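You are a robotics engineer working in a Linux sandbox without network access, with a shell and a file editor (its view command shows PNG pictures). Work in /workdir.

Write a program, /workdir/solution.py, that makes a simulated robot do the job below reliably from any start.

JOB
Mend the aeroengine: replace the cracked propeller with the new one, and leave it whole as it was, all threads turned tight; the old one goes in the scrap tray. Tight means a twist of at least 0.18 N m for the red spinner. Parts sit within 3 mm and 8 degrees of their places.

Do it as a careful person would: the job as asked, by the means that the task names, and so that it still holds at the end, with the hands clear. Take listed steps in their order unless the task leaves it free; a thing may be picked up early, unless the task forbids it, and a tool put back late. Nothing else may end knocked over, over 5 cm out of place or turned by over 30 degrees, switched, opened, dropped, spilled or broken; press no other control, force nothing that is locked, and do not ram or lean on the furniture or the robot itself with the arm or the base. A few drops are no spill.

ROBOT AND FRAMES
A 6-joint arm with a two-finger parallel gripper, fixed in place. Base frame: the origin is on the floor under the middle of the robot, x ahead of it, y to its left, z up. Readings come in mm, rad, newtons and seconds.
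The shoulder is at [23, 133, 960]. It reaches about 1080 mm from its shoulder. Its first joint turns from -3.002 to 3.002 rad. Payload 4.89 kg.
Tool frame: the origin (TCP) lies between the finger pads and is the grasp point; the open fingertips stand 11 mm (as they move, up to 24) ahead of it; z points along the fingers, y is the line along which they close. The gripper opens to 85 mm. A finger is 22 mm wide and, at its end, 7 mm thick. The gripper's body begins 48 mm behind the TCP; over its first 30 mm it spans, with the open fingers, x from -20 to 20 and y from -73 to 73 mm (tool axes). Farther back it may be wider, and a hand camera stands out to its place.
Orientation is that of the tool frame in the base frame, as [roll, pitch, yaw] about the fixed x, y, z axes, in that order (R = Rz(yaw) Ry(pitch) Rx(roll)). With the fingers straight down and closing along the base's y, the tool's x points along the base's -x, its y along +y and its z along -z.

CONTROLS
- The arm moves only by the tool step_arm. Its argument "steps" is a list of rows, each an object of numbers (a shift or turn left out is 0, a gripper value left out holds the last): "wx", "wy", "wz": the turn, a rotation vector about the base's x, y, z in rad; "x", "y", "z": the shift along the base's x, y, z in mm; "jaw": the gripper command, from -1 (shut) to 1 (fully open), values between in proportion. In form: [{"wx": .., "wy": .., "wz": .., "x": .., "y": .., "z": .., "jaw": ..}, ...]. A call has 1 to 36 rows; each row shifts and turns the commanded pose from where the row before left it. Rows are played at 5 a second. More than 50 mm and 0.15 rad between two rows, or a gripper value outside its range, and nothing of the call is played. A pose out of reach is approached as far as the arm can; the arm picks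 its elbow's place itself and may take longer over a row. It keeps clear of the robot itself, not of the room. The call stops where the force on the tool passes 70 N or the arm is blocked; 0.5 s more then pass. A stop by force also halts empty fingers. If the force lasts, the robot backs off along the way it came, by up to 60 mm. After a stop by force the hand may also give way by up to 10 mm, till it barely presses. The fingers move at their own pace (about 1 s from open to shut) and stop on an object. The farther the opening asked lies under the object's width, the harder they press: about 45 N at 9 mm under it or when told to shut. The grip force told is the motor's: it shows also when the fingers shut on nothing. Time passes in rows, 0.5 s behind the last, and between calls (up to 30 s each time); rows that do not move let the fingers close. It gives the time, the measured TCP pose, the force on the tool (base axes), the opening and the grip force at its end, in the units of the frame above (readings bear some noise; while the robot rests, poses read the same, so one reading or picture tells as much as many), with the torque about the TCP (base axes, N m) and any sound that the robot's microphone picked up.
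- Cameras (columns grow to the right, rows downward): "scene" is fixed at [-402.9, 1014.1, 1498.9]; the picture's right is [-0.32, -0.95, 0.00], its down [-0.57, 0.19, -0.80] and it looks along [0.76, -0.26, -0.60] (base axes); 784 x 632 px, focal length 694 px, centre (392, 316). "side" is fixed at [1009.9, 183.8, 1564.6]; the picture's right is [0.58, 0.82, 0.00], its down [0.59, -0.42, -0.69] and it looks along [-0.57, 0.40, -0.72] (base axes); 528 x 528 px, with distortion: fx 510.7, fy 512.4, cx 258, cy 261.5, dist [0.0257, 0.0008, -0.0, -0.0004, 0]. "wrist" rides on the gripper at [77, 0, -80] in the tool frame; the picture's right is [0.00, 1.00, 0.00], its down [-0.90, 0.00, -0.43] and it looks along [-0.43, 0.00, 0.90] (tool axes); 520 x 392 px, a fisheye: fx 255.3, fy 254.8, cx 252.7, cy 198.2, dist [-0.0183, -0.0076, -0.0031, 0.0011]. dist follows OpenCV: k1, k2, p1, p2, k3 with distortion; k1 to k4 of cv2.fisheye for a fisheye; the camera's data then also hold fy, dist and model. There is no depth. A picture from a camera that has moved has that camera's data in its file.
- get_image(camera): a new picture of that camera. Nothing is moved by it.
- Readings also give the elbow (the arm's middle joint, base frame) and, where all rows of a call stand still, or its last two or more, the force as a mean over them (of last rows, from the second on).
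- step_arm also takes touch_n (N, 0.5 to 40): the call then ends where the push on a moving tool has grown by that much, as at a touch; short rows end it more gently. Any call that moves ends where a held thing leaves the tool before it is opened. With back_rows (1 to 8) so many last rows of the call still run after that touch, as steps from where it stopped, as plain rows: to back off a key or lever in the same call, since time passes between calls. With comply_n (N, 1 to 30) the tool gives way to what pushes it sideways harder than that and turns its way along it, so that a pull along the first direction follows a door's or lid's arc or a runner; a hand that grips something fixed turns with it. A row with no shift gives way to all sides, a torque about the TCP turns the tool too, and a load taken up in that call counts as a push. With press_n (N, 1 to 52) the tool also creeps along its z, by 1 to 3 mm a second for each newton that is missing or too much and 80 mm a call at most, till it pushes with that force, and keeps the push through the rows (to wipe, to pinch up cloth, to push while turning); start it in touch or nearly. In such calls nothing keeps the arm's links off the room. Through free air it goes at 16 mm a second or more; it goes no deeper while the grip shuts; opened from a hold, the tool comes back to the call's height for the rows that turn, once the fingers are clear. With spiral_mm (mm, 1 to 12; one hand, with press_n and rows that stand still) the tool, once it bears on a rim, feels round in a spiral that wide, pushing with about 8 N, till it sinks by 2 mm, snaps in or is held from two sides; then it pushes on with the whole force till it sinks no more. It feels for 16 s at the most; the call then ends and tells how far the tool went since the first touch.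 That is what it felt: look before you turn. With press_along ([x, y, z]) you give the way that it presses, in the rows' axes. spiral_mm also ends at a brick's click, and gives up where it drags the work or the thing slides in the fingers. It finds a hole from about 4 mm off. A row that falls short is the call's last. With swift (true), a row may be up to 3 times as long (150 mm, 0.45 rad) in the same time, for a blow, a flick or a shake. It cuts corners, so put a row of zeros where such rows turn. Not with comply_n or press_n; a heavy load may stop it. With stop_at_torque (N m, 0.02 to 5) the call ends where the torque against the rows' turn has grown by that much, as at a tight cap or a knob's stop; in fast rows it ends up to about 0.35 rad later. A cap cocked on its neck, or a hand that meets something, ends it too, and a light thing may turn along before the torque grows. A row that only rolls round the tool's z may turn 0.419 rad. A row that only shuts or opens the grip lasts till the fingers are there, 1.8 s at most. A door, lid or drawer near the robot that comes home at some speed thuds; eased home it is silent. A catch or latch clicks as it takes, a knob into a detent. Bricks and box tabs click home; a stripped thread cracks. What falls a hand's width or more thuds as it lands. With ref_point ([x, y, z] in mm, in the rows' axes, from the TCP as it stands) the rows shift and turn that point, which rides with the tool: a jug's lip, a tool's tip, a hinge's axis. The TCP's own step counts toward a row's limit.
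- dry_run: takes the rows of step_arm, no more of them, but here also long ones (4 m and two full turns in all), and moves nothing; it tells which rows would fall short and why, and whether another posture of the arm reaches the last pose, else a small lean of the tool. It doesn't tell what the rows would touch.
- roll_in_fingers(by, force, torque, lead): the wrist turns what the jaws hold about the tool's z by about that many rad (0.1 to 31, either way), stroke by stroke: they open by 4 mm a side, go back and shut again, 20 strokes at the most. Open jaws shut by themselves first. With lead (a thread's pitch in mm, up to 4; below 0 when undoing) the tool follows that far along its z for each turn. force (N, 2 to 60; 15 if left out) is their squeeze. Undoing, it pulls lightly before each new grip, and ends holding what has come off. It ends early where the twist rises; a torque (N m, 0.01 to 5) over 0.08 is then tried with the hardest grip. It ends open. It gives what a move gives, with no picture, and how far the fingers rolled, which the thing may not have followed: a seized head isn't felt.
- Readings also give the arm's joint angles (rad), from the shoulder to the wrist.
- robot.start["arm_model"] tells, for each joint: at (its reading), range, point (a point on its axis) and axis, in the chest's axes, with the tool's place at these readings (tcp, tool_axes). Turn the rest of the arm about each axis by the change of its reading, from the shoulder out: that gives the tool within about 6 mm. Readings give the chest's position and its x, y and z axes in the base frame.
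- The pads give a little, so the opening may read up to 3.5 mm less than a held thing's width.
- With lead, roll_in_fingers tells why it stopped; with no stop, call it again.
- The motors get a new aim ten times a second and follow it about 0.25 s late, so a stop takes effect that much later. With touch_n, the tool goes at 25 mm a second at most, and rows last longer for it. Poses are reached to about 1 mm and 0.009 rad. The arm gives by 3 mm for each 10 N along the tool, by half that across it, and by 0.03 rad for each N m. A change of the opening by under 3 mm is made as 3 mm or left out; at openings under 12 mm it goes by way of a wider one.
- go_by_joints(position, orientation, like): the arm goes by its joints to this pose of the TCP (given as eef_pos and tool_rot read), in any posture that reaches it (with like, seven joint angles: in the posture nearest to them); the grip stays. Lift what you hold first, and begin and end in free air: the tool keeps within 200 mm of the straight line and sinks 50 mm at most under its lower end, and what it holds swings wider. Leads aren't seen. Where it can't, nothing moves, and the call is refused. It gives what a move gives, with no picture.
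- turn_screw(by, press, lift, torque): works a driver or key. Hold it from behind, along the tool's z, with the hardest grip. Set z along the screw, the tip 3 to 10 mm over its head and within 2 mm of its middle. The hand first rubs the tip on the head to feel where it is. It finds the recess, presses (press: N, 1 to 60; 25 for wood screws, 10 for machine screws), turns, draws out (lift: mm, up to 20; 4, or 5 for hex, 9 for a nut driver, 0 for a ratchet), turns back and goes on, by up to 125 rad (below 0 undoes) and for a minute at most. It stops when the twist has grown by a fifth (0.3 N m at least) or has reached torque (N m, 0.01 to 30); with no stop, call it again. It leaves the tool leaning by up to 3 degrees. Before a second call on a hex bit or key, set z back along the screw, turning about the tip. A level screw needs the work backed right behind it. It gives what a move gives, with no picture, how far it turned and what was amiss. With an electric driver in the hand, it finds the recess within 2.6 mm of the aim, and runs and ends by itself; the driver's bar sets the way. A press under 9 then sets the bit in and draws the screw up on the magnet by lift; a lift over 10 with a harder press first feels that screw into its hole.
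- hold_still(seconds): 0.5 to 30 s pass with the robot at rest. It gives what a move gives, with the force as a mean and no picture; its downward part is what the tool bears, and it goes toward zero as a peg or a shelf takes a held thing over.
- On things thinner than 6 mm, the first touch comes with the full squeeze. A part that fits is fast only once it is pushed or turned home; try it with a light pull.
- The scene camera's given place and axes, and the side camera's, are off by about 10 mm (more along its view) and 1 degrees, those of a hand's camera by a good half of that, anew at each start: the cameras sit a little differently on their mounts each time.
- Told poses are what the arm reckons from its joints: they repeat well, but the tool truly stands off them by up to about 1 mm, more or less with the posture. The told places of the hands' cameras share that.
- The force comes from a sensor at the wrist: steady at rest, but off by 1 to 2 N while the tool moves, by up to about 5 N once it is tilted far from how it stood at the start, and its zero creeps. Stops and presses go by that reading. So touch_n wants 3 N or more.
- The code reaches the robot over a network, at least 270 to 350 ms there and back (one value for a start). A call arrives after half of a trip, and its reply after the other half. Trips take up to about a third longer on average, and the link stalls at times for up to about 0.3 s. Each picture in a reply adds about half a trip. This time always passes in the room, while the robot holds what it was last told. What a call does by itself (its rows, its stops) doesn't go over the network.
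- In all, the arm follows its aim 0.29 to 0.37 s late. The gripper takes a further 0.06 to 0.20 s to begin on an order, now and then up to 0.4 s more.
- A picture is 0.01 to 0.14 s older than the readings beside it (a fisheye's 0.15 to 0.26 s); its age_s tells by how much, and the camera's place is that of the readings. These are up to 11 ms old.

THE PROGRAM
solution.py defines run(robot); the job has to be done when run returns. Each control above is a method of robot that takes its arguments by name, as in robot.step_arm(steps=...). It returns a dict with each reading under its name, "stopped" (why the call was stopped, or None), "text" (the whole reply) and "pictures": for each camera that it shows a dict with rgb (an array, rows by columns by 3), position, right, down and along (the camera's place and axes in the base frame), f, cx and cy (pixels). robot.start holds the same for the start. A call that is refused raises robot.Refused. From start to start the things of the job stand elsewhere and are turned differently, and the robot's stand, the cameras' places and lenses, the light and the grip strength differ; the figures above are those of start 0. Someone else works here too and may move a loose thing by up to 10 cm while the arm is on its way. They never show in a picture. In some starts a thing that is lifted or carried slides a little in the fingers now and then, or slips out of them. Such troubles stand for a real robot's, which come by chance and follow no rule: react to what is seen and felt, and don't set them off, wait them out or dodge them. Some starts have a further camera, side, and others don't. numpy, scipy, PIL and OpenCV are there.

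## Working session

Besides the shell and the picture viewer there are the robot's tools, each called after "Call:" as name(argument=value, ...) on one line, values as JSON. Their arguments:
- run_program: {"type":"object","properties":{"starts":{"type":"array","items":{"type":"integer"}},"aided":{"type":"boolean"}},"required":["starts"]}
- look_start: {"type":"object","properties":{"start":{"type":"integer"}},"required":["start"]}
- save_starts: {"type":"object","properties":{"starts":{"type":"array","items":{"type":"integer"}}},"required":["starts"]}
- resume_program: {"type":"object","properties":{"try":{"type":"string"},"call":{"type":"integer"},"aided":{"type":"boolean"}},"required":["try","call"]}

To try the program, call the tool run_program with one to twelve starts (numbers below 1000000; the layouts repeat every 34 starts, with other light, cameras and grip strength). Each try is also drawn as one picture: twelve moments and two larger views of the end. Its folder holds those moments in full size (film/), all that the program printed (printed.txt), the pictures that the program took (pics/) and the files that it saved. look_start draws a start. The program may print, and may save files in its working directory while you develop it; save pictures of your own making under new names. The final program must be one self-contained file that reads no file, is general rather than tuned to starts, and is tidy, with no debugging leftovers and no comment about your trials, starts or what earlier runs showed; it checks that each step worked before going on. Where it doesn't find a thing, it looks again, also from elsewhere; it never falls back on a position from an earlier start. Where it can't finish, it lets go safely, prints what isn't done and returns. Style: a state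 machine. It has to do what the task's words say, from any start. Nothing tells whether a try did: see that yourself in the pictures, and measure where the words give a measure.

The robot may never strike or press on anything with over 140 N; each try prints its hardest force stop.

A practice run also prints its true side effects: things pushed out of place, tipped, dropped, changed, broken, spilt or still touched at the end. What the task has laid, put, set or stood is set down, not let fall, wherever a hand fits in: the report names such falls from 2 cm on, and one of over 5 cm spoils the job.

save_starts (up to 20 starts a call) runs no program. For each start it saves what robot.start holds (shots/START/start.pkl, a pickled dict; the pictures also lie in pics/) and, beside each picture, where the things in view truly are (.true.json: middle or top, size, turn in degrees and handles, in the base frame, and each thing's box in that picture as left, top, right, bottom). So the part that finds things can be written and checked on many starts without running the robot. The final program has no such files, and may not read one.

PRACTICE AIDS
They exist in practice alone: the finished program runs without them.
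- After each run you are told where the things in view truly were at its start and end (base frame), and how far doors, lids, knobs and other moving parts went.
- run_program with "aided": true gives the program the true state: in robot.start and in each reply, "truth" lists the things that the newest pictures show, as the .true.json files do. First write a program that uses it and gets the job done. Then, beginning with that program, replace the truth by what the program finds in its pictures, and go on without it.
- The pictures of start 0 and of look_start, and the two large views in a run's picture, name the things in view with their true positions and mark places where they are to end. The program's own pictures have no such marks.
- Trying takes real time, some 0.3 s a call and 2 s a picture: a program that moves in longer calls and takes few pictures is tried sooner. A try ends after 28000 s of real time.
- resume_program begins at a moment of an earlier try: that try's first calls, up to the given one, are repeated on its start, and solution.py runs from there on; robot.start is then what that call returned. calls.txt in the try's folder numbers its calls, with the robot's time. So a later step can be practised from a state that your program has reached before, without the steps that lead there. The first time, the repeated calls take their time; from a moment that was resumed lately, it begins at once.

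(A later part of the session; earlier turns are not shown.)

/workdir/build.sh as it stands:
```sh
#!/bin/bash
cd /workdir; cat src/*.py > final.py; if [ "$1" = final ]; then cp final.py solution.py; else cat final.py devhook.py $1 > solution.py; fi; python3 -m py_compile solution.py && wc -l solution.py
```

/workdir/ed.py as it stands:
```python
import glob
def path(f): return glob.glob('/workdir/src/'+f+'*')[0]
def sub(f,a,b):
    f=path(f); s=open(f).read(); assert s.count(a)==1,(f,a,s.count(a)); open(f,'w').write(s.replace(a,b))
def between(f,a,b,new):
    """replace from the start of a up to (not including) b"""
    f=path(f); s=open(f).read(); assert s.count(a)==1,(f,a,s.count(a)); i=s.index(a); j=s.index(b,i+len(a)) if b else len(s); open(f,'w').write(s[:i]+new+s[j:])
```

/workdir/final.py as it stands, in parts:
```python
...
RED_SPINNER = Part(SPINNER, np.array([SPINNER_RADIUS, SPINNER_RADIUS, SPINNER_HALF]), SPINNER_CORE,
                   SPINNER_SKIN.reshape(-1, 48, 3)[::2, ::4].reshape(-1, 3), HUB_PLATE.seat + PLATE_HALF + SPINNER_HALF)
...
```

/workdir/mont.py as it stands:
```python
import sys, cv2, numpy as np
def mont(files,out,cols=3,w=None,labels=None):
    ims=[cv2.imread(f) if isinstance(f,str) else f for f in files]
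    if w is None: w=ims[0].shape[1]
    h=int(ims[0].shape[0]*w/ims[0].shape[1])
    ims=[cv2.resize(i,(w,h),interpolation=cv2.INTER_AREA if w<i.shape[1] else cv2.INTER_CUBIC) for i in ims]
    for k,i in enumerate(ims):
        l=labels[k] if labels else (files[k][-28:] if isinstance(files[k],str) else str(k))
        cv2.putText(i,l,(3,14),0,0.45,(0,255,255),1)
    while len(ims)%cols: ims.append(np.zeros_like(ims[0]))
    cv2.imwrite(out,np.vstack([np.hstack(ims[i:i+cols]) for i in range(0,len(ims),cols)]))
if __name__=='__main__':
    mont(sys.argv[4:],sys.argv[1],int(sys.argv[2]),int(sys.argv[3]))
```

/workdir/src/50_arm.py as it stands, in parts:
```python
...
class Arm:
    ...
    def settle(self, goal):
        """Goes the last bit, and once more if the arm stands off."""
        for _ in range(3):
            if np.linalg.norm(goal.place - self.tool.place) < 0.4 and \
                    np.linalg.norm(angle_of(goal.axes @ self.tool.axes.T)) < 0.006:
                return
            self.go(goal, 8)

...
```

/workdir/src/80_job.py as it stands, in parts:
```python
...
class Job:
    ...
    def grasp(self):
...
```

Call:
run_program(starts=[1000,1001,1002,1003,1004,1005,1006,1007,1008,1009,1010,1011])

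```text
start 1000: the program ran to its end; ended at 684 s after 241 calls; force stops 0; side effects: none; picture: runs/044_start1000/film.png
truly, at the start (base frame, mm): model aeroengine middle [594.0, 677.0, 850.0], turned -31.0 degrees; new propeller middle [430.0, 744.0, 796.0], turned -157.0 degrees; hub plate middle [593.0, 676.0, 895.0], turned -31.0 degrees; red spinner middle [593.0, 676.0, 918.0], turned -31.0 degrees; cracked propeller middle [593.0, 676.0, 884.0], turned -31.0 degrees; scrap tray top [699.0, 534.0, 793.0], turned -45.0 degrees
truly, at the end (base frame, mm): model aeroengine middle [594.0, 677.0, 850.0], turned -32.0 degrees; new propeller middle [593.0, 676.0, 884.0], turned 148.0 degrees; hub plate middle [593.0, 676.0, 895.0], turned -32.0 degrees; red spinner middle [593.0, 676.0, 918.0], turned 83.0 degrees; cracked propeller middle [701.0, 533.0, 800.0], turned 45.0 degrees; scrap tray top [699.0, 534.0, 793.0], turned -45.0 degrees; scrap tray middle [699.0, 534.0, 801.0], turned -45.0 degrees; teal project board middle [542.0, 688.0, 784.0], turned -45.0 degrees; pencil middle [760.0, 795.0, 784.0], turned 43.0 degrees; magnifying glass middle [884.0, 742.0, 789.0], turned 25.0 degrees; steel parts dish middle [672.0, 877.0, 801.0], turned -45.0 degrees
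truly, parts that move: timer dial turns from 0 (shut) to 355 (open) degrees: 0 at the start, 0 to 0 on the way, 0 at the end; right mouse button turns from 0 (shut) to 2 (open) degrees: -0 at the start, -0 to -0 on the way, -0 at the end; scroll wheel turns from 0 (shut) to 360 (open) degrees: 0 at the start, 0 to 0 on the way, 0 at the end; left mouse button turns from 0 (shut) to 2 (open) degrees: -0 at the start, -0 to -0 on the way, -0 at the end
Done: the new propeller is on, the spinner bore 0.32 N m, the old one is in the tray.

start 1001: the program ran to its end; ended at 712 s after 243 calls; force stops 0; side effects: none; picture: runs/044_start1001/film.png
truly, at the start (base frame, mm): model aeroengine middle [724.0, 587.0, 850.0], turned -54.0 degrees; new propeller middle [469.0, 747.0, 796.0], turned -132.0 degrees; hub plate middle [723.0, 586.0, 895.0], turned -54.0 degrees; red spinner middle [723.0, 586.0, 918.0], turned -54.0 degrees; cracked propeller middle [723.0, 586.0, 884.0], turned -54.0 degrees; scrap tray top [830.0, 467.0, 793.0], turned -45.0 degrees
truly, at the end (base frame, mm): model aeroengine middle [724.0, 587.0, 850.0], turned -54.0 degrees; new propeller middle [723.0, 587.0, 884.0], turned -54.0 degrees; hub plate middle [722.0, 586.0, 895.0], turned -55.0 degrees; red spinner middle [723.0, 586.0, 918.0], turned 54.0 degrees; cracked propeller middle [833.0, 465.0, 800.0], turned 46.0 degrees; scrap tray top [830.0, 467.0, 793.0], turned -45.0 degrees; scrap tray middle [830.0, 467.0, 801.0], turned -45.0 degrees; teal project board middle [674.0, 622.0, 784.0], turned -45.0 degrees; pencil middle [902.0, 725.0, 784.0], turned 43.0 degrees; magnifying glass middle [1025.0, 672.0, 789.0], turned 25.0 degrees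; steel parts dish middle [813.0, 806.0, 801.0], turned -45.0 degrees
truly, parts that move: timer dial turns from 0 (shut) to 355 (open) degrees: 0 at the start, 0 to 0 on the way, 0 at the end; right mouse button turns from 0 (shut) to 2 (open) degrees: -0 at the start, -0 to -0 on the way, -0 at the end; left mouse button turns from 0 (shut) to 2 (open) degrees: -0 at the start, -0 to -0 on the way, -0 at the end; scroll wheel turns from 0 (shut) to 360 (open) degrees: 0 at the start, 0 to 0 on the way, 0 at the end; nipper handle turns from 0 (shut) to 18 (open) degrees: -0 at the start, -0 to -0 on the way, -0 at the end
Trouble in grasp: the fingers missed the hub plate.
Done: the new propeller is on, the spinner bore 0.39 N m, the old one is in the tray.

start 1002: the program ran to its end; ended at 674 s after 214 calls; force stops 0; side effects: none; picture: runs/044_start1002/film.png
truly, at the start (base frame, mm): model aeroengine middle [583.0, 633.0, 850.0], turned -57.0 degrees; new propeller middle [478.0, 809.0, 796.0], turned 97.0 degrees; hub plate middle [581.0, 633.0, 895.0], turned -57.0 degrees; red spinner middle [581.0, 633.0, 918.0], turned -57.0 degrees; cracked propeller middle [581.0, 633.0, 884.0], turned -57.0 degrees; scrap tray top [783.0, 472.0, 793.0], turned -43.0 degrees
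truly, at the end (base frame, mm): model aeroengine middle [583.0, 633.0, 850.0], turned -57.0 degrees; new propeller middle [582.0, 632.0, 884.0], turned 122.0 degrees; hub plate middle [581.0, 632.0, 895.0], turned -58.0 degrees; red spinner middle [581.0, 632.0, 918.0], turned 96.0 degrees; cracked propeller middle [782.0, 471.0, 800.0], turned -133.0 degrees; scrap tray top [783.0, 472.0, 793.0], turned -43.0 degrees; scrap tray middle [783.0, 472.0, 801.0], turned -43.0 degrees; teal project board middle [621.0, 622.0, 784.0], turned -43.0 degrees; pencil middle [795.0, 760.0, 784.0], turned 43.0 degrees; magnifying glass middle [919.0, 707.0, 789.0], turned 25.0 degrees; steel parts dish middle [707.0, 842.0, 801.0], turned -45.0 degrees
truly, parts that move: timer dial turns from 0 (shut) to 355 (open) degrees: 0 at the start, 0 to 0 on the way, 0 at the end; right mouse button turns from 0 (shut) to 2 (open) degrees: -0 at the start, -0 to -0 on the way, -0 at the end; left mouse button turns from 0 (shut) to 2 (open) degrees: -0 at the start, -0 to -0 on the way, -0 at the end; parts case lid turns from 0 (shut) to 115 (open) degrees: -0 at the start, -0 to -0 on the way, -0 at the end; tweezer leg turns from 0 (shut) to 6 (open) degrees: -0 at the start, -0 to -0 on the way, -0 at the end; nipper handle turns from 0 (shut) to 18 (open) degrees: -0 at the start, -0 to -0 on the way, -0 at the end; scroll wheel turns from 0 (shut) to 360 (open) degrees: 0 at the start, 0 to 0 on the way, 0 at the end
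Trouble in grasp: the fingers missed the hub plate.
Done: the new propeller is on, the spinner bore 0.32 N m, the old one is in the tray.

start 1003: the program ran to its end; ended at 595 s after 196 calls; force stops 0; side effects: none; picture: runs/044_start1003/film.png
truly, at the start (base frame, mm): model aeroengine middle [578.0, 537.0, 850.0], turned -30.0 degrees; new propeller middle [400.0, 637.0, 796.0], turned -113.0 degrees; hub plate middle [577.0, 536.0, 895.0], turned -30.0 degrees; red spinner middle [577.0, 536.0, 918.0], turned -30.0 degrees; cracked propeller middle [577.0, 536.0, 884.0], turned -30.0 degrees; scrap tray top [689.0, 398.0, 793.0], turned -46.0 degrees
truly, at the end (base frame, mm): model aeroengine middle [578.0, 537.0, 850.0], turned -30.0 degrees; new propeller middle [578.0, 536.0, 884.0], turned 150.0 degrees; hub plate middle [577.0, 536.0, 895.0], turned -30.0 degrees; red spinner middle [577.0, 536.0, 918.0], turned 69.0 degrees; cracked propeller middle [690.0, 397.0, 800.0], turned 43.0 degrees; scrap tray top [689.0, 398.0, 793.0], turned -46.0 degrees; scrap tray middle [689.0, 398.0, 801.0], turned -46.0 degrees; teal project board middle [537.0, 557.0, 784.0], turned -46.0 degrees; pencil middle [760.0, 654.0, 784.0], turned 43.0 degrees; magnifying glass middle [884.0, 601.0, 789.0], turned 25.0 degrees; steel parts dish middle [672.0, 735.0, 801.0], turned -45.0 degrees
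truly, parts that move: timer dial turns from 0 (shut) to 355 (open) degrees: 0 at the start, 0 to 0 on the way, 0 at the end; right mouse button turns from 0 (shut) to 2 (open) degrees: -0 at the start, -0 to -0 on the way, -0 at the end; left mouse button turns from 0 (shut) to 2 (open) degrees: -0 at the start, -0 to -0 on the way, -0 at the end; scroll wheel turns from 0 (shut) to 360 (open) degrees: 0 at the start, 0 to 0 on the way, 0 at the end
Done: the new propeller is on, the spinner bore 0.38 N m, the old one is in the tray.

start 1004: the program ran to its end; ended at 566 s after 182 calls; force stops 0; side effects: none; picture: runs/044_start1004/film.png
truly, at the start (base frame, mm): model aeroengine middle [593.0, 530.0, 850.0], turned -16.0 degrees; new propeller middle [503.0, 742.0, 796.0], turned -110.0 degrees; hub plate middle [593.0, 529.0, 895.0], turned -16.0 degrees; red spinner middle [593.0, 529.0, 918.0], turned -16.0 degrees; cracked propeller middle [593.0, 529.0, 884.0], turned -16.0 degrees; scrap tray top [770.0, 383.0, 793.0], turned -47.0 degrees
truly, at the end (base frame, mm): model aeroengine middle [592.0, 530.0, 850.0], turned -17.0 degrees; new propeller middle [592.0, 529.0, 884.0], turned 163.0 degrees; hub plate middle [592.0, 529.0, 895.0], turned -17.0 degrees; red spinner middle [592.0, 529.0, 918.0], turned 105.0 degrees; cracked propeller middle [772.0, 382.0, 800.0], turned 43.0 degrees; scrap tray top [770.0, 383.0, 793.0], turned -47.0 degrees; scrap tray middle [770.0, 383.0, 801.0], turned -47.0 degrees; teal project board middle [619.0, 543.0, 784.0], turned -47.0 degrees; pencil middle [831.0, 654.0, 784.0], turned 43.0 degrees; magnifying glass middle [955.0, 601.0, 789.0], turned 25.0 degrees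; steel parts dish middle [742.0, 735.0, 801.0], turned -45.0 degrees
truly, parts that move: timer dial turns from 0 (shut) to 355 (open) degrees: 0 at the start, 0 to 0 on the way, 0 at the end; right mouse button turns from 0 (shut) to 2 (open) degrees: -0 at the start, -0 to -0 on the way, -0 at the end; scroll wheel turns from 0 (shut) to 360 (open) degrees: 0 at the start, 0 to 0 on the way, 0 at the end; left mouse button turns from 0 (shut) to 2 (open) degrees: -0 at the start, -0 to -0 on the way, -0 at the end; tweezer leg turns from 0 (shut) to 6 (open) degrees: -0 at the start, -0 to -0 on the way, -0 at the end
Done: the new propeller is on, the spinner bore 0.38 N m, the old one is in the tray.

start 1005: the program ran to its end; ended at 647 s after 225 calls; force stops 0; side effects: none; picture: runs/044_start1005/film.png
truly, at the start (base frame, mm): model aeroengine middle [644.0, 610.0, 850.0], turned -97.0 degrees; new propeller middle [453.0, 747.0, 793.0], turned -139.0 degrees; hub plate middle [643.0, 611.0, 895.0], turned -97.0 degrees; red spinner middle [643.0, 611.0, 918.0], turned -97.0 degrees; cracked propeller middle [643.0, 611.0, 884.0], turned -97.0 degrees; scrap tray top [823.0, 406.0, 793.0], turned -46.0 degrees
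truly, at the end (base frame, mm): model aeroengine middle [644.0, 611.0, 850.0], turned -97.0 degrees; new propeller middle [643.0, 611.0, 884.0], turned -97.0 degrees; hub plate middle [643.0, 611.0, 895.0], turned -97.0 degrees; red spinner middle [643.0, 611.0, 918.0], turned 56.0 degrees; cracked propeller middle [825.0, 405.0, 800.0], turned -136.0 degrees; scrap tray top [823.0, 406.0, 793.0], turned -46.0 degrees; scrap tray middle [823.0, 406.0, 801.0], turned -46.0 degrees; teal project board middle [670.0, 564.0, 784.0], turned -46.0 degrees; pencil middle [866.0, 689.0, 784.0], turned 43.0 degrees; magnifying glass middle [990.0, 636.0, 789.0], turned 25.0 degrees; steel parts dish middle [778.0, 771.0, 801.0], turned -45.0 degrees
truly, parts that move: timer dial turns from 0 (shut) to 355 (open) degrees: 0 at the start, 0 to 0 on the way, 0 at the end; right mouse button turns from 0 (shut) to 2 (open) degrees: -0 at the start, -0 to -0 on the way, -0 at the end; scroll wheel turns from 0 (shut) to 360 (open) degrees: 0 at the start, 0 to 0 on the way, 0 at the end; left mouse button turns from 0 (shut) to 2 (open) degrees: -0 at the start, -0 to -0 on the way, -0 at the end; parts case lid turns from 0 (shut) to 115 (open) degrees: -0 at the start, -0 to -0 on the way, -0 at the end; turntable switch turns from 0 (shut) to 24 (open) degrees: -0 at the start, -0 to -0 on the way, -0 at the end
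Done: the new propeller is on, the spinner bore 0.36 N m, the old one is in the tray.

start 1006: the program ran to its end; ended at 612 s after 198 calls; force stops 0; side effects: none; picture: runs/044_start1006/film.png
truly, at the start (base frame, mm): model aeroengine middle [647.0, 623.0, 850.0], turned -60.0 degrees; new propeller middle [482.0, 726.0, 796.0], turned 78.0 degrees; hub plate middle [646.0, 623.0, 895.0], turned -60.0 degrees; red spinner middle [646.0, 623.0, 918.0], turned -60.0 degrees; cracked propeller middle [646.0, 623.0, 884.0], turned -60.0 degrees; scrap tray top [756.0, 471.0, 793.0], turned -46.0 degrees
truly, at the end (base frame, mm): model aeroengine middle [647.0, 624.0, 850.0], turned -60.0 degrees; new propeller middle [645.0, 623.0, 884.0], turned 119.0 degrees; hub plate middle [645.0, 623.0, 895.0], turned -61.0 degrees; red spinner middle [645.0, 623.0, 918.0], turned 104.0 degrees; cracked propeller middle [759.0, 469.0, 800.0], turned -136.0 degrees; scrap tray top [756.0, 471.0, 793.0], turned -46.0 degrees; scrap tray middle [756.0, 471.0, 801.0], turned -46.0 degrees; teal project board middle [602.0, 628.0, 784.0], turned -46.0 degrees; pencil middle [795.0, 760.0, 784.0], turned 43.0 degrees; magnifying glass middle [919.0, 707.0, 789.0], turned 25.0 degrees; steel parts dish middle [707.0, 841.0, 801.0], turned -45.0 degrees
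truly, parts that move: timer dial turns from 0 (shut) to 355 (open) degrees: 0 at the start, 0 to 0 on the way, 0 at the end; right mouse button turns from 0 (shut) to 2 (open) degrees: -0 at the start, -0 to -0 on the way, -0 at the end; scroll wheel turns from 0 (shut) to 360 (open) degrees: 0 at the start, 0 to 0 on the way, 0 at the end; left mouse button turns from 0 (shut) to 2 (open) degrees: -0 at the start, -0 to -0 on the way, -0 at the end
Done: the new propeller is on, the spinner bore 0.31 N m, the old one is in the tray.

start 1007: the program ran to its end; ended at 597 s after 191 calls; force stops 0; side effects: none; picture: runs/044_start1007/film.png
truly, at the start (base frame, mm): model aeroengine middle [470.0, 608.0, 850.0], turned -88.0 degrees; new propeller middle [352.0, 712.0, 796.0], turned 30.0 degrees; hub plate middle [468.0, 608.0, 895.0], turned -88.0 degrees; red spinner middle [468.0, 608.0, 918.0], turned -88.0 degrees; cracked propeller middle [468.0, 608.0, 884.0], turned -88.0 degrees; scrap tray top [652.0, 426.0, 793.0], turned -46.0 degrees; scrap tray middle [652.0, 426.0, 801.0], turned -46.0 degrees
truly, at the end (base frame, mm): model aeroengine middle [470.0, 608.0, 850.0], turned -88.0 degrees; new propeller middle [468.0, 608.0, 884.0], turned 92.0 degrees; hub plate middle [469.0, 608.0, 895.0], turned -88.0 degrees; red spinner middle [469.0, 608.0, 918.0], turned 62.0 degrees; cracked propeller middle [654.0, 426.0, 800.0], turned -136.0 degrees; scrap tray top [652.0, 426.0, 793.0], turned -46.0 degrees; scrap tray middle [652.0, 426.0, 801.0], turned -46.0 degrees; teal project board middle [498.0, 584.0, 784.0], turned -46.0 degrees; pencil middle [725.0, 690.0, 784.0], turned 43.0 degrees; magnifying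 glass middle [848.0, 637.0, 789.0], turned 25.0 degrees; steel parts dish middle [636.0, 771.0, 801.0], turned -45.0 degrees
truly, parts that move: timer dial turns from 0 (shut) to 355 (open) degrees: 0 at the start, 0 to 0 on the way, 0 at the end; right mouse button turns from 0 (shut) to 2 (open) degrees: -0 at the start, -0 to -0 on the way, -0 at the end; scroll wheel turns from 0 (shut) to 360 (open) degrees: 0 at the start, 0 to 0 on the way, 0 at the end; left mouse button turns from 0 (shut) to 2 (open) degrees: -0 at the start, -0 to -0 on the way, -0 at the end
Done: the new propeller is on, the spinner bore 0.37 N m, the old one is in the tray.

start 1008: the program ran to its end; ended at 678 s after 222 calls; force stops 0; side effects: none; picture: runs/044_start1008/film.png
truly, at the start (base frame, mm): model aeroengine middle [666.0, 631.0, 850.0], turned -57.0 degrees; new propeller middle [594.0, 750.0, 796.0], turned 48.0 degrees; hub plate middle [665.0, 631.0, 895.0], turned -57.0 degrees; red spinner middle [665.0, 631.0, 918.0], turned -57.0 degrees; cracked propeller middle [665.0, 631.0, 884.0], turned -57.0 degrees; scrap tray top [821.0, 459.0, 793.0], turned -45.0 degrees
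truly, at the end (base frame, mm): model aeroengine middle [666.0, 631.0, 850.0], turned -57.0 degrees; new propeller middle [665.0, 630.0, 884.0], turned 123.0 degrees; hub plate middle [665.0, 630.0, 895.0], turned -75.0 degrees; red spinner middle [665.0, 631.0, 918.0], turned 88.0 degrees; cracked propeller middle [824.0, 458.0, 800.0], turned -135.0 degrees; scrap tray top [821.0, 459.0, 793.0], turned -45.0 degrees; scrap tray middle [821.0, 459.0, 801.0], turned -45.0 degrees; teal project board middle [666.0, 615.0, 784.0], turned -45.0 degrees; pencil middle [902.0, 725.0, 784.0], turned 43.0 degrees; magnifying glass middle [1025.0, 672.0, 789.0], turned 25.0 degrees; steel parts dish middle [813.0, 806.0, 801.0], turned -45.0 degrees
truly, parts that move: timer dial turns from 0 (shut) to 355 (open) degrees: 0 at the start, 0 to 0 on the way, 0 at the end; right mouse button turns from 0 (shut) to 2 (open) degrees: -0 at the start, -0 to -0 on the way, -0 at the end; scroll wheel turns from 0 (shut) to 360 (open) degrees: 0 at the start, 0 to 0 on the way, 0 at the end; left mouse button turns from 0 (shut) to 2 (open) degrees: -0 at the start, -0 to -0 on the way, -0 at the end
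Done: the new propeller is on, the spinner bore 0.37 N m, the old one is in the tray.

start 1009: the program ran to its end; ended at 807 s after 310 calls; force stops 0; side effects: none; picture: runs/044_start1009/film.png
truly, at the start (base frame, mm): model aeroengine middle [614.0, 579.0, 850.0], turned -53.0 degrees; new propeller middle [530.0, 676.0, 796.0], turned 40.0 degrees; hub plate middle [613.0, 578.0, 895.0], turned -53.0 degrees; red spinner middle [613.0, 578.0, 918.0], turned -53.0 degrees; cracked propeller middle [613.0, 578.0, 884.0], turned -53.0 degrees; scrap tray top [813.0, 418.0, 793.0], turned -44.0 degrees
truly, at the end (base frame, mm): model aeroengine middle [614.0, 579.0, 850.0], turned -53.0 degrees; new propeller middle [614.0, 578.0, 884.0], turned -53.0 degrees; hub plate middle [614.0, 578.0, 895.0], turned -53.0 degrees; red spinner middle [613.0, 579.0, 918.0], turned 76.0 degrees; cracked propeller middle [815.0, 417.0, 800.0], turned 46.0 degrees; scrap tray top [813.0, 418.0, 793.0], turned -44.0 degrees; scrap tray middle [813.0, 418.0, 801.0], turned -44.0 degrees; teal project board middle [654.0, 570.0, 784.0], turned -44.0 degrees; pencil middle [866.0, 690.0, 784.0], turned 43.0 degrees; magnifying glass middle [990.0, 637.0, 789.0], turned 25.0 degrees; steel parts dish middle [778.0, 771.0, 801.0], turned -45.0 degrees
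truly, parts that move: timer dial turns from 0 (shut) to 355 (open) degrees: 0 at the start, 0 to 0 on the way, 0 at the end; right mouse button turns from 0 (shut) to 2 (open) degrees: -0 at the start, -0 to -0 on the way, -0 at the end; tweezer leg turns from 0 (shut) to 6 (open) degrees: -0 at the start, -0 to -0 on the way, -0 at the end; nipper handle turns from 0 (shut) to 18 (open) degrees: -0 at the start, -0 to -0 on the way, -0 at the end; left mouse button turns from 0 (shut) to 2 (open) degrees: -0 at the start, -0 to -0 on the way, -0 at the end; scroll wheel turns from 0 (shut) to 360 (open) degrees: 0 at the start, 0 to 0 on the way, 0 at the end
Trouble in grasp: the fingers missed the hub plate.
Done: the new propeller is on, the spinner bore 0.30 N m, the old one is in the tray.

start 1010: the program ran to its end; ended at 596 s after 187 calls; force stops 0; side effects: none; picture: runs/044_start1010/film.png
truly, at the start (base frame, mm): model aeroengine middle [633.0, 550.0, 850.0], turned -63.0 degrees; new propeller middle [529.0, 689.0, 796.0], turned -111.0 degrees; hub plate middle [632.0, 549.0, 895.0], turned -63.0 degrees; red spinner middle [632.0, 549.0, 918.0], turned -63.0 degrees; cracked propeller middle [632.0, 549.0, 884.0], turned -63.0 degrees; scrap tray top [746.0, 406.0, 793.0], turned -45.0 degrees
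truly, at the end (base frame, mm): model aeroengine middle [633.0, 550.0, 850.0], turned -63.0 degrees; new propeller middle [632.0, 549.0, 884.0], turned -63.0 degrees; hub plate middle [632.0, 549.0, 895.0], turned -63.0 degrees; red spinner middle [632.0, 549.0, 918.0], turned 63.0 degrees; cracked propeller middle [749.0, 403.0, 800.0], turned -135.0 degrees; scrap tray top [746.0, 406.0, 793.0], turned -45.0 degrees; scrap tray middle [746.0, 406.0, 801.0], turned -45.0 degrees; teal project board middle [591.0, 561.0, 784.0], turned -45.0 degrees; pencil middle [795.0, 690.0, 784.0], turned 43.0 degrees; magnifying glass middle [919.0, 637.0, 789.0], turned 25.0 degrees; steel parts dish middle [707.0, 771.0, 801.0], turned -45.0 degrees
truly, parts that move: timer dial turns from 0 (shut) to 355 (open) degrees: 0 at the start, 0 to 0 on the way, 0 at the end; right mouse button turns from 0 (shut) to 2 (open) degrees: -0 at the start, -0 to -0 on the way, -0 at the end; left mouse button turns from 0 (shut) to 2 (open) degrees: -0 at the start, -0 to -0 on the way, -0 at the end; scroll wheel turns from 0 (shut) to 360 (open) degrees: 0 at the start, 0 to 0 on the way, 0 at the end; tweezer leg turns from 0 (shut) to 6 (open) degrees: -0 at the start, -0 to -0 on the way, -0 at the end; nipper handle turns from 0 (shut) to 18 (open) degrees: -0 at the start, -0 to -0 on the way, -0 at the end
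Done: the new propeller is on, the spinner bore 0.35 N m, the old one is in the tray.

start 1011: the program ran to its end; ended at 581 s after 189 calls; force stops 0; side effects: none; picture: runs/044_start1011/film.png
truly, at the start (base frame, mm): model aeroengine middle [639.0, 589.0, 850.0], turned -14.0 degrees; new propeller middle [494.0, 707.0, 796.0], turned 37.0 degrees; hub plate middle [638.0, 587.0, 895.0], turned -14.0 degrees; red spinner middle [638.0, 587.0, 918.0], turned -14.0 degrees; cracked propeller middle [638.0, 587.0, 884.0], turned -14.0 degrees; scrap tray top [831.0, 390.0, 793.0], turned -48.0 degrees
truly, at the end (base frame, mm): model aeroengine middle [638.0, 589.0, 850.0], turned -14.0 degrees; new propeller middle [638.0, 587.0, 884.0], turned -14.0 degrees; hub plate middle [638.0, 588.0, 895.0], turned -14.0 degrees; red spinner middle [638.0, 588.0, 918.0], turned 106.0 degrees; cracked propeller middle [833.0, 389.0, 800.0], turned 42.0 degrees; scrap tray top [831.0, 390.0, 793.0], turned -48.0 degrees; scrap tray middle [831.0, 390.0, 801.0], turned -48.0 degrees; teal project board middle [682.0, 552.0, 784.0], turned -48.0 degrees; pencil middle [866.0, 689.0, 784.0], turned 43.0 degrees; magnifying glass middle [990.0, 636.0, 789.0], turned 25.0 degrees; steel parts dish middle [778.0, 771.0, 801.0], turned -45.0 degrees
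truly, parts that move: timer dial turns from 0 (shut) to 355 (open) degrees: 0 at the start, 0 to 0 on the way, 0 at the end; right mouse button turns from 0 (shut) to 2 (open) degrees: -0 at the start, -0 to -0 on the way, -0 at the end; scroll wheel turns from 0 (shut) to 360 (open) degrees: 0 at the start, 0 to 0 on the way, 0 at the end; left mouse button turns from 0 (shut) to 2 (open) degrees: -0 at the start, -0 to -0 on the way, -0 at the end; nipper handle turns from 0 (shut) to 18 (open) degrees: -0 at the start, -0 to -0 on the way, -0 at the end
Done: the new propeller is on, the spinner bore 0.31 N m, the old one is in the tray.
```

View /workdir/runs/044_start1009/film.png

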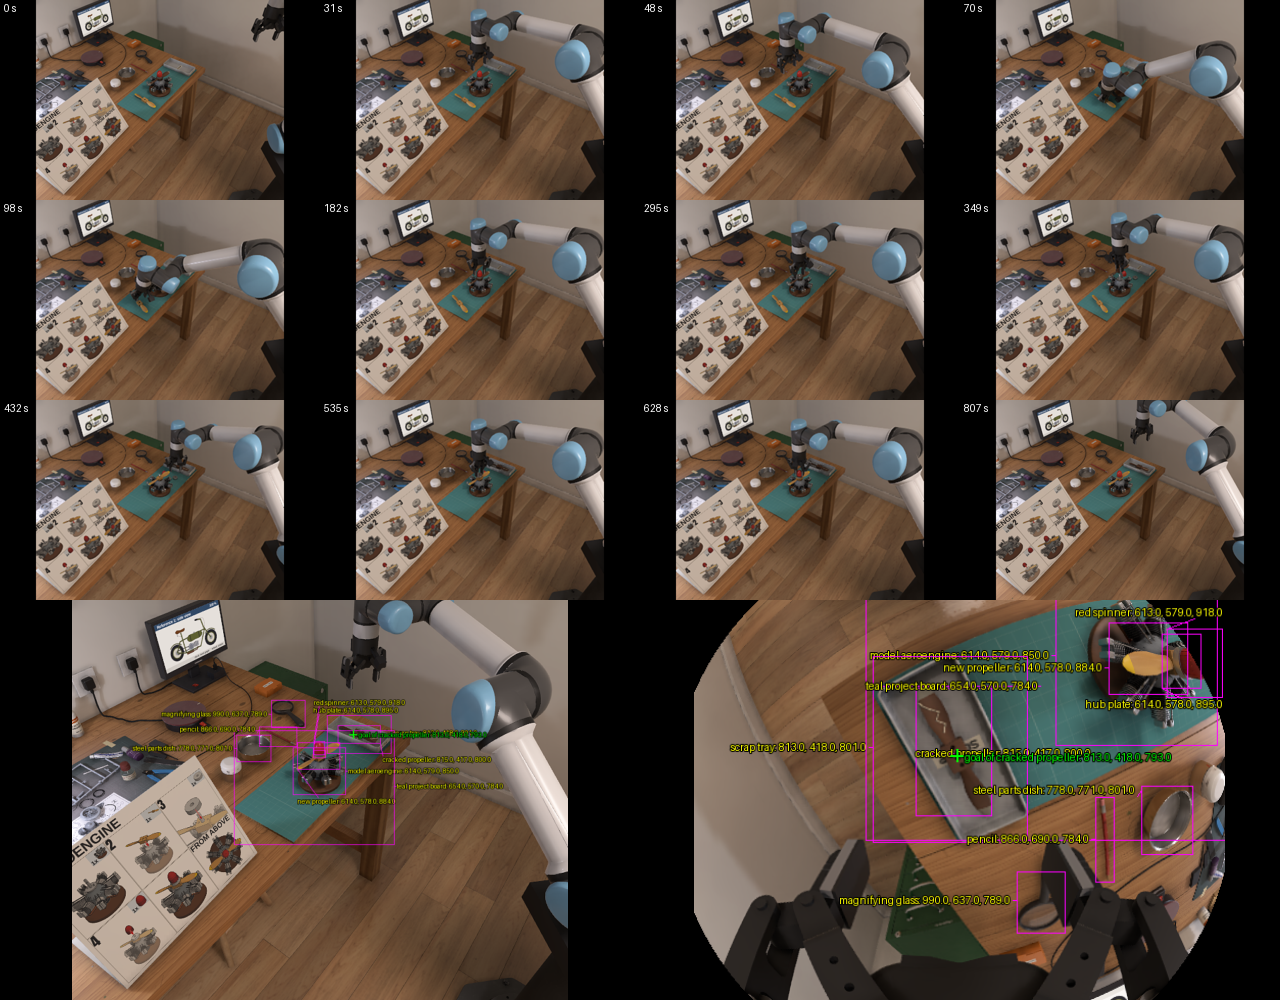

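```bash
cd /workdir && cp solution.py sol_044.py && ls runs/044_start1001 runs/044_start1001/pics | head -50; for s in 1001 1002 1009; do echo $s; grep -n -i "get_image" runs/044_start$s/calls.txt | awk '{printf "%s ", $0}' | cut -c1-1500; echo; done | head -c 3000
```

```text
runs/044_start1001:
calls.txt
film
film.png
pics
printed.txt
solution.py

runs/044_start1001/pics:
000_scene.json
000_scene.png
000_side.json
000_side.png
000_wrist.json
000_wrist.png
003_wrist.json
003_wrist.png
005_wrist.json
005_wrist.png
008_wrist.json
008_wrist.png
010_wrist.json
010_wrist.png
016_wrist.json
016_wrist.png
019_wrist.json
019_wrist.png
029_wrist.json
029_wrist.png
034_wrist.json
034_wrist.png
042_wrist.json
042_wrist.png
052_wrist.json
052_wrist.png
056_wrist.json
056_wrist.png
064_wrist.json
064_wrist.png
069_wrist.json
069_wrist.png
082_wrist.json
082_wrist.png
084_wrist.json
084_wrist.png
093_wrist.json
093_wrist.png
098_wrist.json
098_wrist.png
107_wrist.json
1001
2:2 6.6 s get_image 4:4 9.7 s get_image 6:6 14.4 s get_image 8:8 19.2 s get_image 12:12 28.9 s get_image 14:14 34.1 s get_image 22:22 49.1 s get_image 26:26 54.4 s get_image 32:32 66.2 s get_image 40:40 81.6 s get_image 42:42 87.0 s get_image 48:48 101.7 s get_image 52:52 110.8 s get_image 62:62 259.2 s get_image 64:64 263.8 s get_image 72:72 279.9 s get_image 76:76 288.7 s get_image 84:84 303.2 s get_image 88:88 310.5 s get_image 96:96 327.1 s get_image 102:102 336.4 s get_image 108:108 348.7 s get_image 112:112 356.5 s get_image 121:121 373.6 s get_image 125:125 382.5 s get_image 133:133 397.6 s get_image 137:137 404.2 s get_image 150:150 431.0 s get_image 164:164 457.6 s get_image 168:168 464.5 s get_image 176:176 479.5 s get_image 178:178 482.2 s get_image 187:187 500.0 s get_image 189:189 502.6 s get_image 194:194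 513.4 s get_image 198:198 519.9 s get_image 206:206 537.7 s get_image 214:214 552.5 s get_image 218:218 559.5 s get_image 234:234 694.8 s get_image 243:243 711.5 s get_image 

1002
2:2 7.3 s get_image 4:4 10.5 s get_image 6:6 15.3 s get_image 8:8 19.9 s get_image 10:10 26.2 s get_image 12:12 30.3 s get_image 20:20 44.9 s get_image 24:24 50.5 s get_image 28:28 56.8 s get_image 38:38 210.2 s get_image 40:40 214.1 s get_image 46:46 228.0 s get_image 52:52 240.3 s get_image 60:60 255.6 s get_image 64:64 262.5 s get_image 73:73 280.4 s get_image 77:77 287.0 s get_image 85:85 302.2 s get_image 87:87 306.2 s get_image 96:96 324.2 s get_image 100:100 334.4 s get_image 108:108 348.3 s get_image 112:112 355.1 s get_image 125:125 384.2 s get_image 139:139 412.4 s get_image 143:143 418.6 s get_image 150:150 432.6 s get_image 154:154 439.4 s get_image 168:168 472.3 s get_image 170:170 480.6 s get_image 178:178 496.4 s get_image 182:182 503.6 s get_image 205:205 655.7 s get_image 214:214 673.4 s get_image 

1009
2:2 6.8 s get_image 4:4 9.7 s get_image 6:6 14.6 s get_image 8:8 19.1 s get_image 10:10 25.2 s get_image 12:12 29.2 s get_image 20:20 42.9 s get_image 24:24 48.3 s get_image 30:30 59.4 s get_image 38:38 74.3 s get_image 40:40 78.8 s get_image 49:49 98.2 s get_image 53:53 104.8 s get_image 63:63 254.2 s get_image 65:65 258.0 s get_image 74:74 275.3 s get_image 80:80 287.0 s get_image 88:88 301.8 s get_image 92:92 308.3 s get_image 101:101 325.3 s get_image 107:107 334.2 s get_image 115:115 349.2 s get_image 119:119 356.7 s get_image 128:128 373.7 s get_image 132:132 384.1 s get_image 140:140 398.8 s get_image 144:144 406.3 s get_image 157:157 432.2 s get_image 168:168 453.8 s get_image 174:174 463.8 s get_image 182:182 478.7 s get_image 184:184 481.3 s get_image 193:193 498.8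 s get_image 195:195 504.0 s get_image 203:203 518.8 s get_image 207:207 526.7 s get_image 219:219 551.1 s get_image 227:227 566.0 s get_image 231:231 572.5 s get_image 301:301 789.8 s get_image 310:310 806.5 s get_image 
```

```bash
cd /workdir && ./build.sh; for r in 042_start114 042_start116 043_start125 043_start120; do echo $r; awk '/== tighten/{f=1} f' runs/$r/log.txt | grep -E "roll_in|twist|Mz" | awk '{ if ($0 ~ /roll_in|twist /) print "\n" substr($0,1,210); else {for(i=1;i<=NF;i++) if($i=="Mz") printf "%s ", $(i+1)} }' | sed 's/  */ /g'; echo; done
```

```text
1767 solution.py
042_start114

 503 #190 roll_in_fingers {'by': 31, 'force': 10, 'torque': 0.06, 'lead': 1.25} [450.7 660.2 931.8] gap 44.4 0.0 F [1.1, 0.3, 0.4] Mz -0.01 0.227 the twist at the wrist rose to the torque asked for
0.0 0.0 0.04 0.02 0.03 0.03 0.03 0.02 0.02 0.03 0.02 0.03 0.04 0.02 0.02 0.02 0.02 0.03 0.03 0.02 0.01 0.02 0.03 0.03 0.02 0.03 0.02 0.04 0.03 0.03 0.02 0.02 0.02 0.03 0.04 0.03 0.02 0.01 
 552 #230 twist 30.00 0.30 -> 0.04 (0.1s)
-0.03 
 624 #233 roll_in_fingers {'by': 31, 'force': 10, 'torque': 0.06, 'lead': 1.25} [450.9 659.5 923.9] gap 44.8 0.0 F [0.1, 0.4, -0.1] Mz -0.02 16.406 

 660 #234 roll_in_fingers {'by': 31, 'force': 10, 'torque': 0.06, 'lead': 1.25} [451. 660.2 923.4] gap 44.8 0.0 F [0.6, 0.0, -0.2] Mz 0.0 3.246 the twist at the wrist rose to the torque asked for
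0.0 0.0 0.0 0.0 0.02 -0.01 0.01 0.0 0.02 0.02 0.0 0.02 0.01 0.01 0.0 0.0 0.0 0.02 -0.01 0.0 0.01 0.01 0.0 0.01 0.01 0.0 0.01 0.01 0.0 0.0 0.01 0.01 0.02 0.01 0.0 0.01 0.0 0.01 
 710 #274 twist 30.00 0.30 -> 0.02 (0.1s)
-0.02 
 746 #277 roll_in_fingers {'by': 31, 'force': 10, 'torque': 0.06, 'lead': 1.25} [451.2 660. 927. ] gap 43.5 0.1 F [0.2, -0.5, -0.4] Mz -0.02 1.152 the twist at the wrist rose to the torque asked for
-0.02 -0.03 0.03 0.05 0.07 0.1 0.13 0.13 0.19 0.24 0.31 0.3 
 764 #291 twist 30.00 0.30 -> 0.32 (0.0s)
-0.03 -0.04 -0.03 -0.03 -0.03 
042_start116

 465 #169 roll_in_fingers {'by': 31, 'force': 10, 'torque': 0.06, 'lead': 1.25} [594.3 675.3 931.1] gap 44.4 0.0 F [0.2, -0.1, 0.1] Mz 0.0 0.227 the twist at the wrist rose to the torque asked for
-0.01 -0.03 0.01 0.04 0.01 0.02 0.02 0.03 0.03 0.03 0.02 0.02 0.02 0.03 0.02 0.02 0.03 0.02 0.02 0.02 0.02 0.03 0.04 0.04 0.01 0.02 0.04 0.02 0.02 0.02 0.03 0.04 0.02 0.03 0.03 0.03 0.03 0.03 
 516 #209 twist 30.00 0.30 -> 0.05 (0.1s)
0.0 
 586 #212 roll_in_fingers {'by': 31, 'force': 10, 'torque': 0.06, 'lead': 1.25} [593. 675.4 923. ] gap 44.9 0.1 F [0.7, -0.2, 0.0] Mz -0.01 16.581 

 625 #213 roll_in_fingers {'by': 31, 'force': 10, 'torque': 0.06, 'lead': 1.25} [593.2 675.4 922.8] gap 44.9 0.1 F [1.0, -0.1, 0.0] Mz -0.01 3.979 the twist at the wrist rose to the torque asked for
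0.0 -0.02 0.03 0.04 0.04 0.02 0.02 0.03 0.02 0.02 0.02 0.02 0.03 0.03 0.02 0.01 0.02 0.03 0.02 0.03 0.01 0.0 0.03 0.01 0.02 0.03 0.03 0.01 0.03 0.03 0.03 0.01 0.02 0.02 0.02 0.04 0.05 0.06 
 676 #253 twist 30.00 0.30 -> 0.06 (0.1s)
0.01 
 691 #256 roll_in_fingers {'by': 31, 'force': 10, 'torque': 0.06, 'lead': 1.25} [592.9 675.3 925.6] gap 44.4 0.0 F [0.9, -0.3, -0.5] Mz -0.02 0.0 the twist at the wrist rose to the torque asked for
-0.01 0.0 0.08 0.11 0.13 0.16 0.2 0.21 0.27 0.31 0.3 
 711 #269 twist 30.00 0.30 -> 0.31 (0.0s)
0.0 -0.01 0.01 0.02 -0.01 
043_start125

 518 #195 roll_in_fingers {'by': 31, 'force': 10, 'torque': 0.06, 'lead': 1.25} [613. 578.5 931.2] gap 44.4 0.1 F [0.6, -0.3, -0.3] Mz 0.01 3.124 the twist at the wrist rose to the torque asked for
0.02 0.01 0.05 0.04 0.05 0.05 0.04 0.04 0.05 0.03 0.04 0.05 0.05 0.05 0.04 0.03 0.04 0.04 0.06 0.04 0.05 0.04 0.05 0.04 0.04 0.05 0.05 0.05 0.04 0.05 0.04 0.05 0.04 0.05 0.05 0.05 0.05 0.05 
 565 #235 twist 30.00 0.30 -> 0.04 (0.1s)
0.0 
 634 #238 roll_in_fingers {'by': 31, 'force': 10, 'torque': 0.06, 'lead': 1.25} [613. 579.5 925.2] gap 43.9 0.1 F [0.3, -0.7, -0.1] Mz 0.0 16.581 

 670 #239 roll_in_fingers {'by': 31, 'force': 10, 'torque': 0.06, 'lead': 1.25} [613.1 579.6 924.9] gap 44.4 0.0 F [0.2, -0.3, -0.4] Mz 0.01 3.543 the twist at the wrist rose to the torque asked for
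0.02 0.03 0.1 0.1 0.13 0.14 0.18 0.23 0.24 0.24 0.28 0.3 0.4 0.39 
 690 #255 twist 30.00 0.30 -> 0.38 (0.0s)
0.0 0.01 0.01 0.03 0.0 
043_start120

 501 #167 roll_in_fingers {'by': 31, 'force': 10, 'torque': 0.06, 'lead': 1.25} [592.7 529.1 928.8] gap 44.5 0.0 F [0.0, 0.5, 0.2] Mz 0.0 18.326 

 545 #168 roll_in_fingers {'by': 31, 'force': 10, 'torque': 0.06, 'lead': 1.25} [592.6 529.2 927.6] gap 44.8 0.1 F [-0.3, 0.1, 0.6] Mz 0.0 6.475 the twist at the wrist rose to the torque asked for
0.0 0.01 0.3 0.39 0.36 
 555 #175 twist 30.00 0.30 -> 0.36 (0.0s)
0.0 -0.02 0.01 0.01 -0.01 
```

```bash
cd /workdir && python3 - <<'E'
from ed import *
sub('80', '''        for _ in range(3):
            station = self.plan.grasp(RED_SPINNER)''', '''        for _ in range(5):
            station = self.plan.grasp(RED_SPINNER)''')
E
./build.sh; python3 - <<'E'
import cv2,numpy as np,glob,sys
sys.path.insert(0,'/workdir')
from mont import mont
ims=[];lab=[]
for s,calls in ((1001,(150,164)),(1002,(125,139)),(1009,(157,168))):
    fs=sorted(glob.glob(f'/workdir/runs/044_start{s}/pics/*_wrist.png'))[1:]
    cs=[int(l.split()[0]) for l in open(f'/workdir/runs/044_start{s}/calls.txt') if 'get_image' in l]
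    for c in calls:
        im=cv2.imread(fs[cs.index(c)]); ims.append(cv2.resize(im[:, 64:456],(330,330))); lab.append(f'{s} #{c}')
mont(ims,'/workdir/v/a.png',6,330,lab)
E
```

```text
1767 solution.py
```

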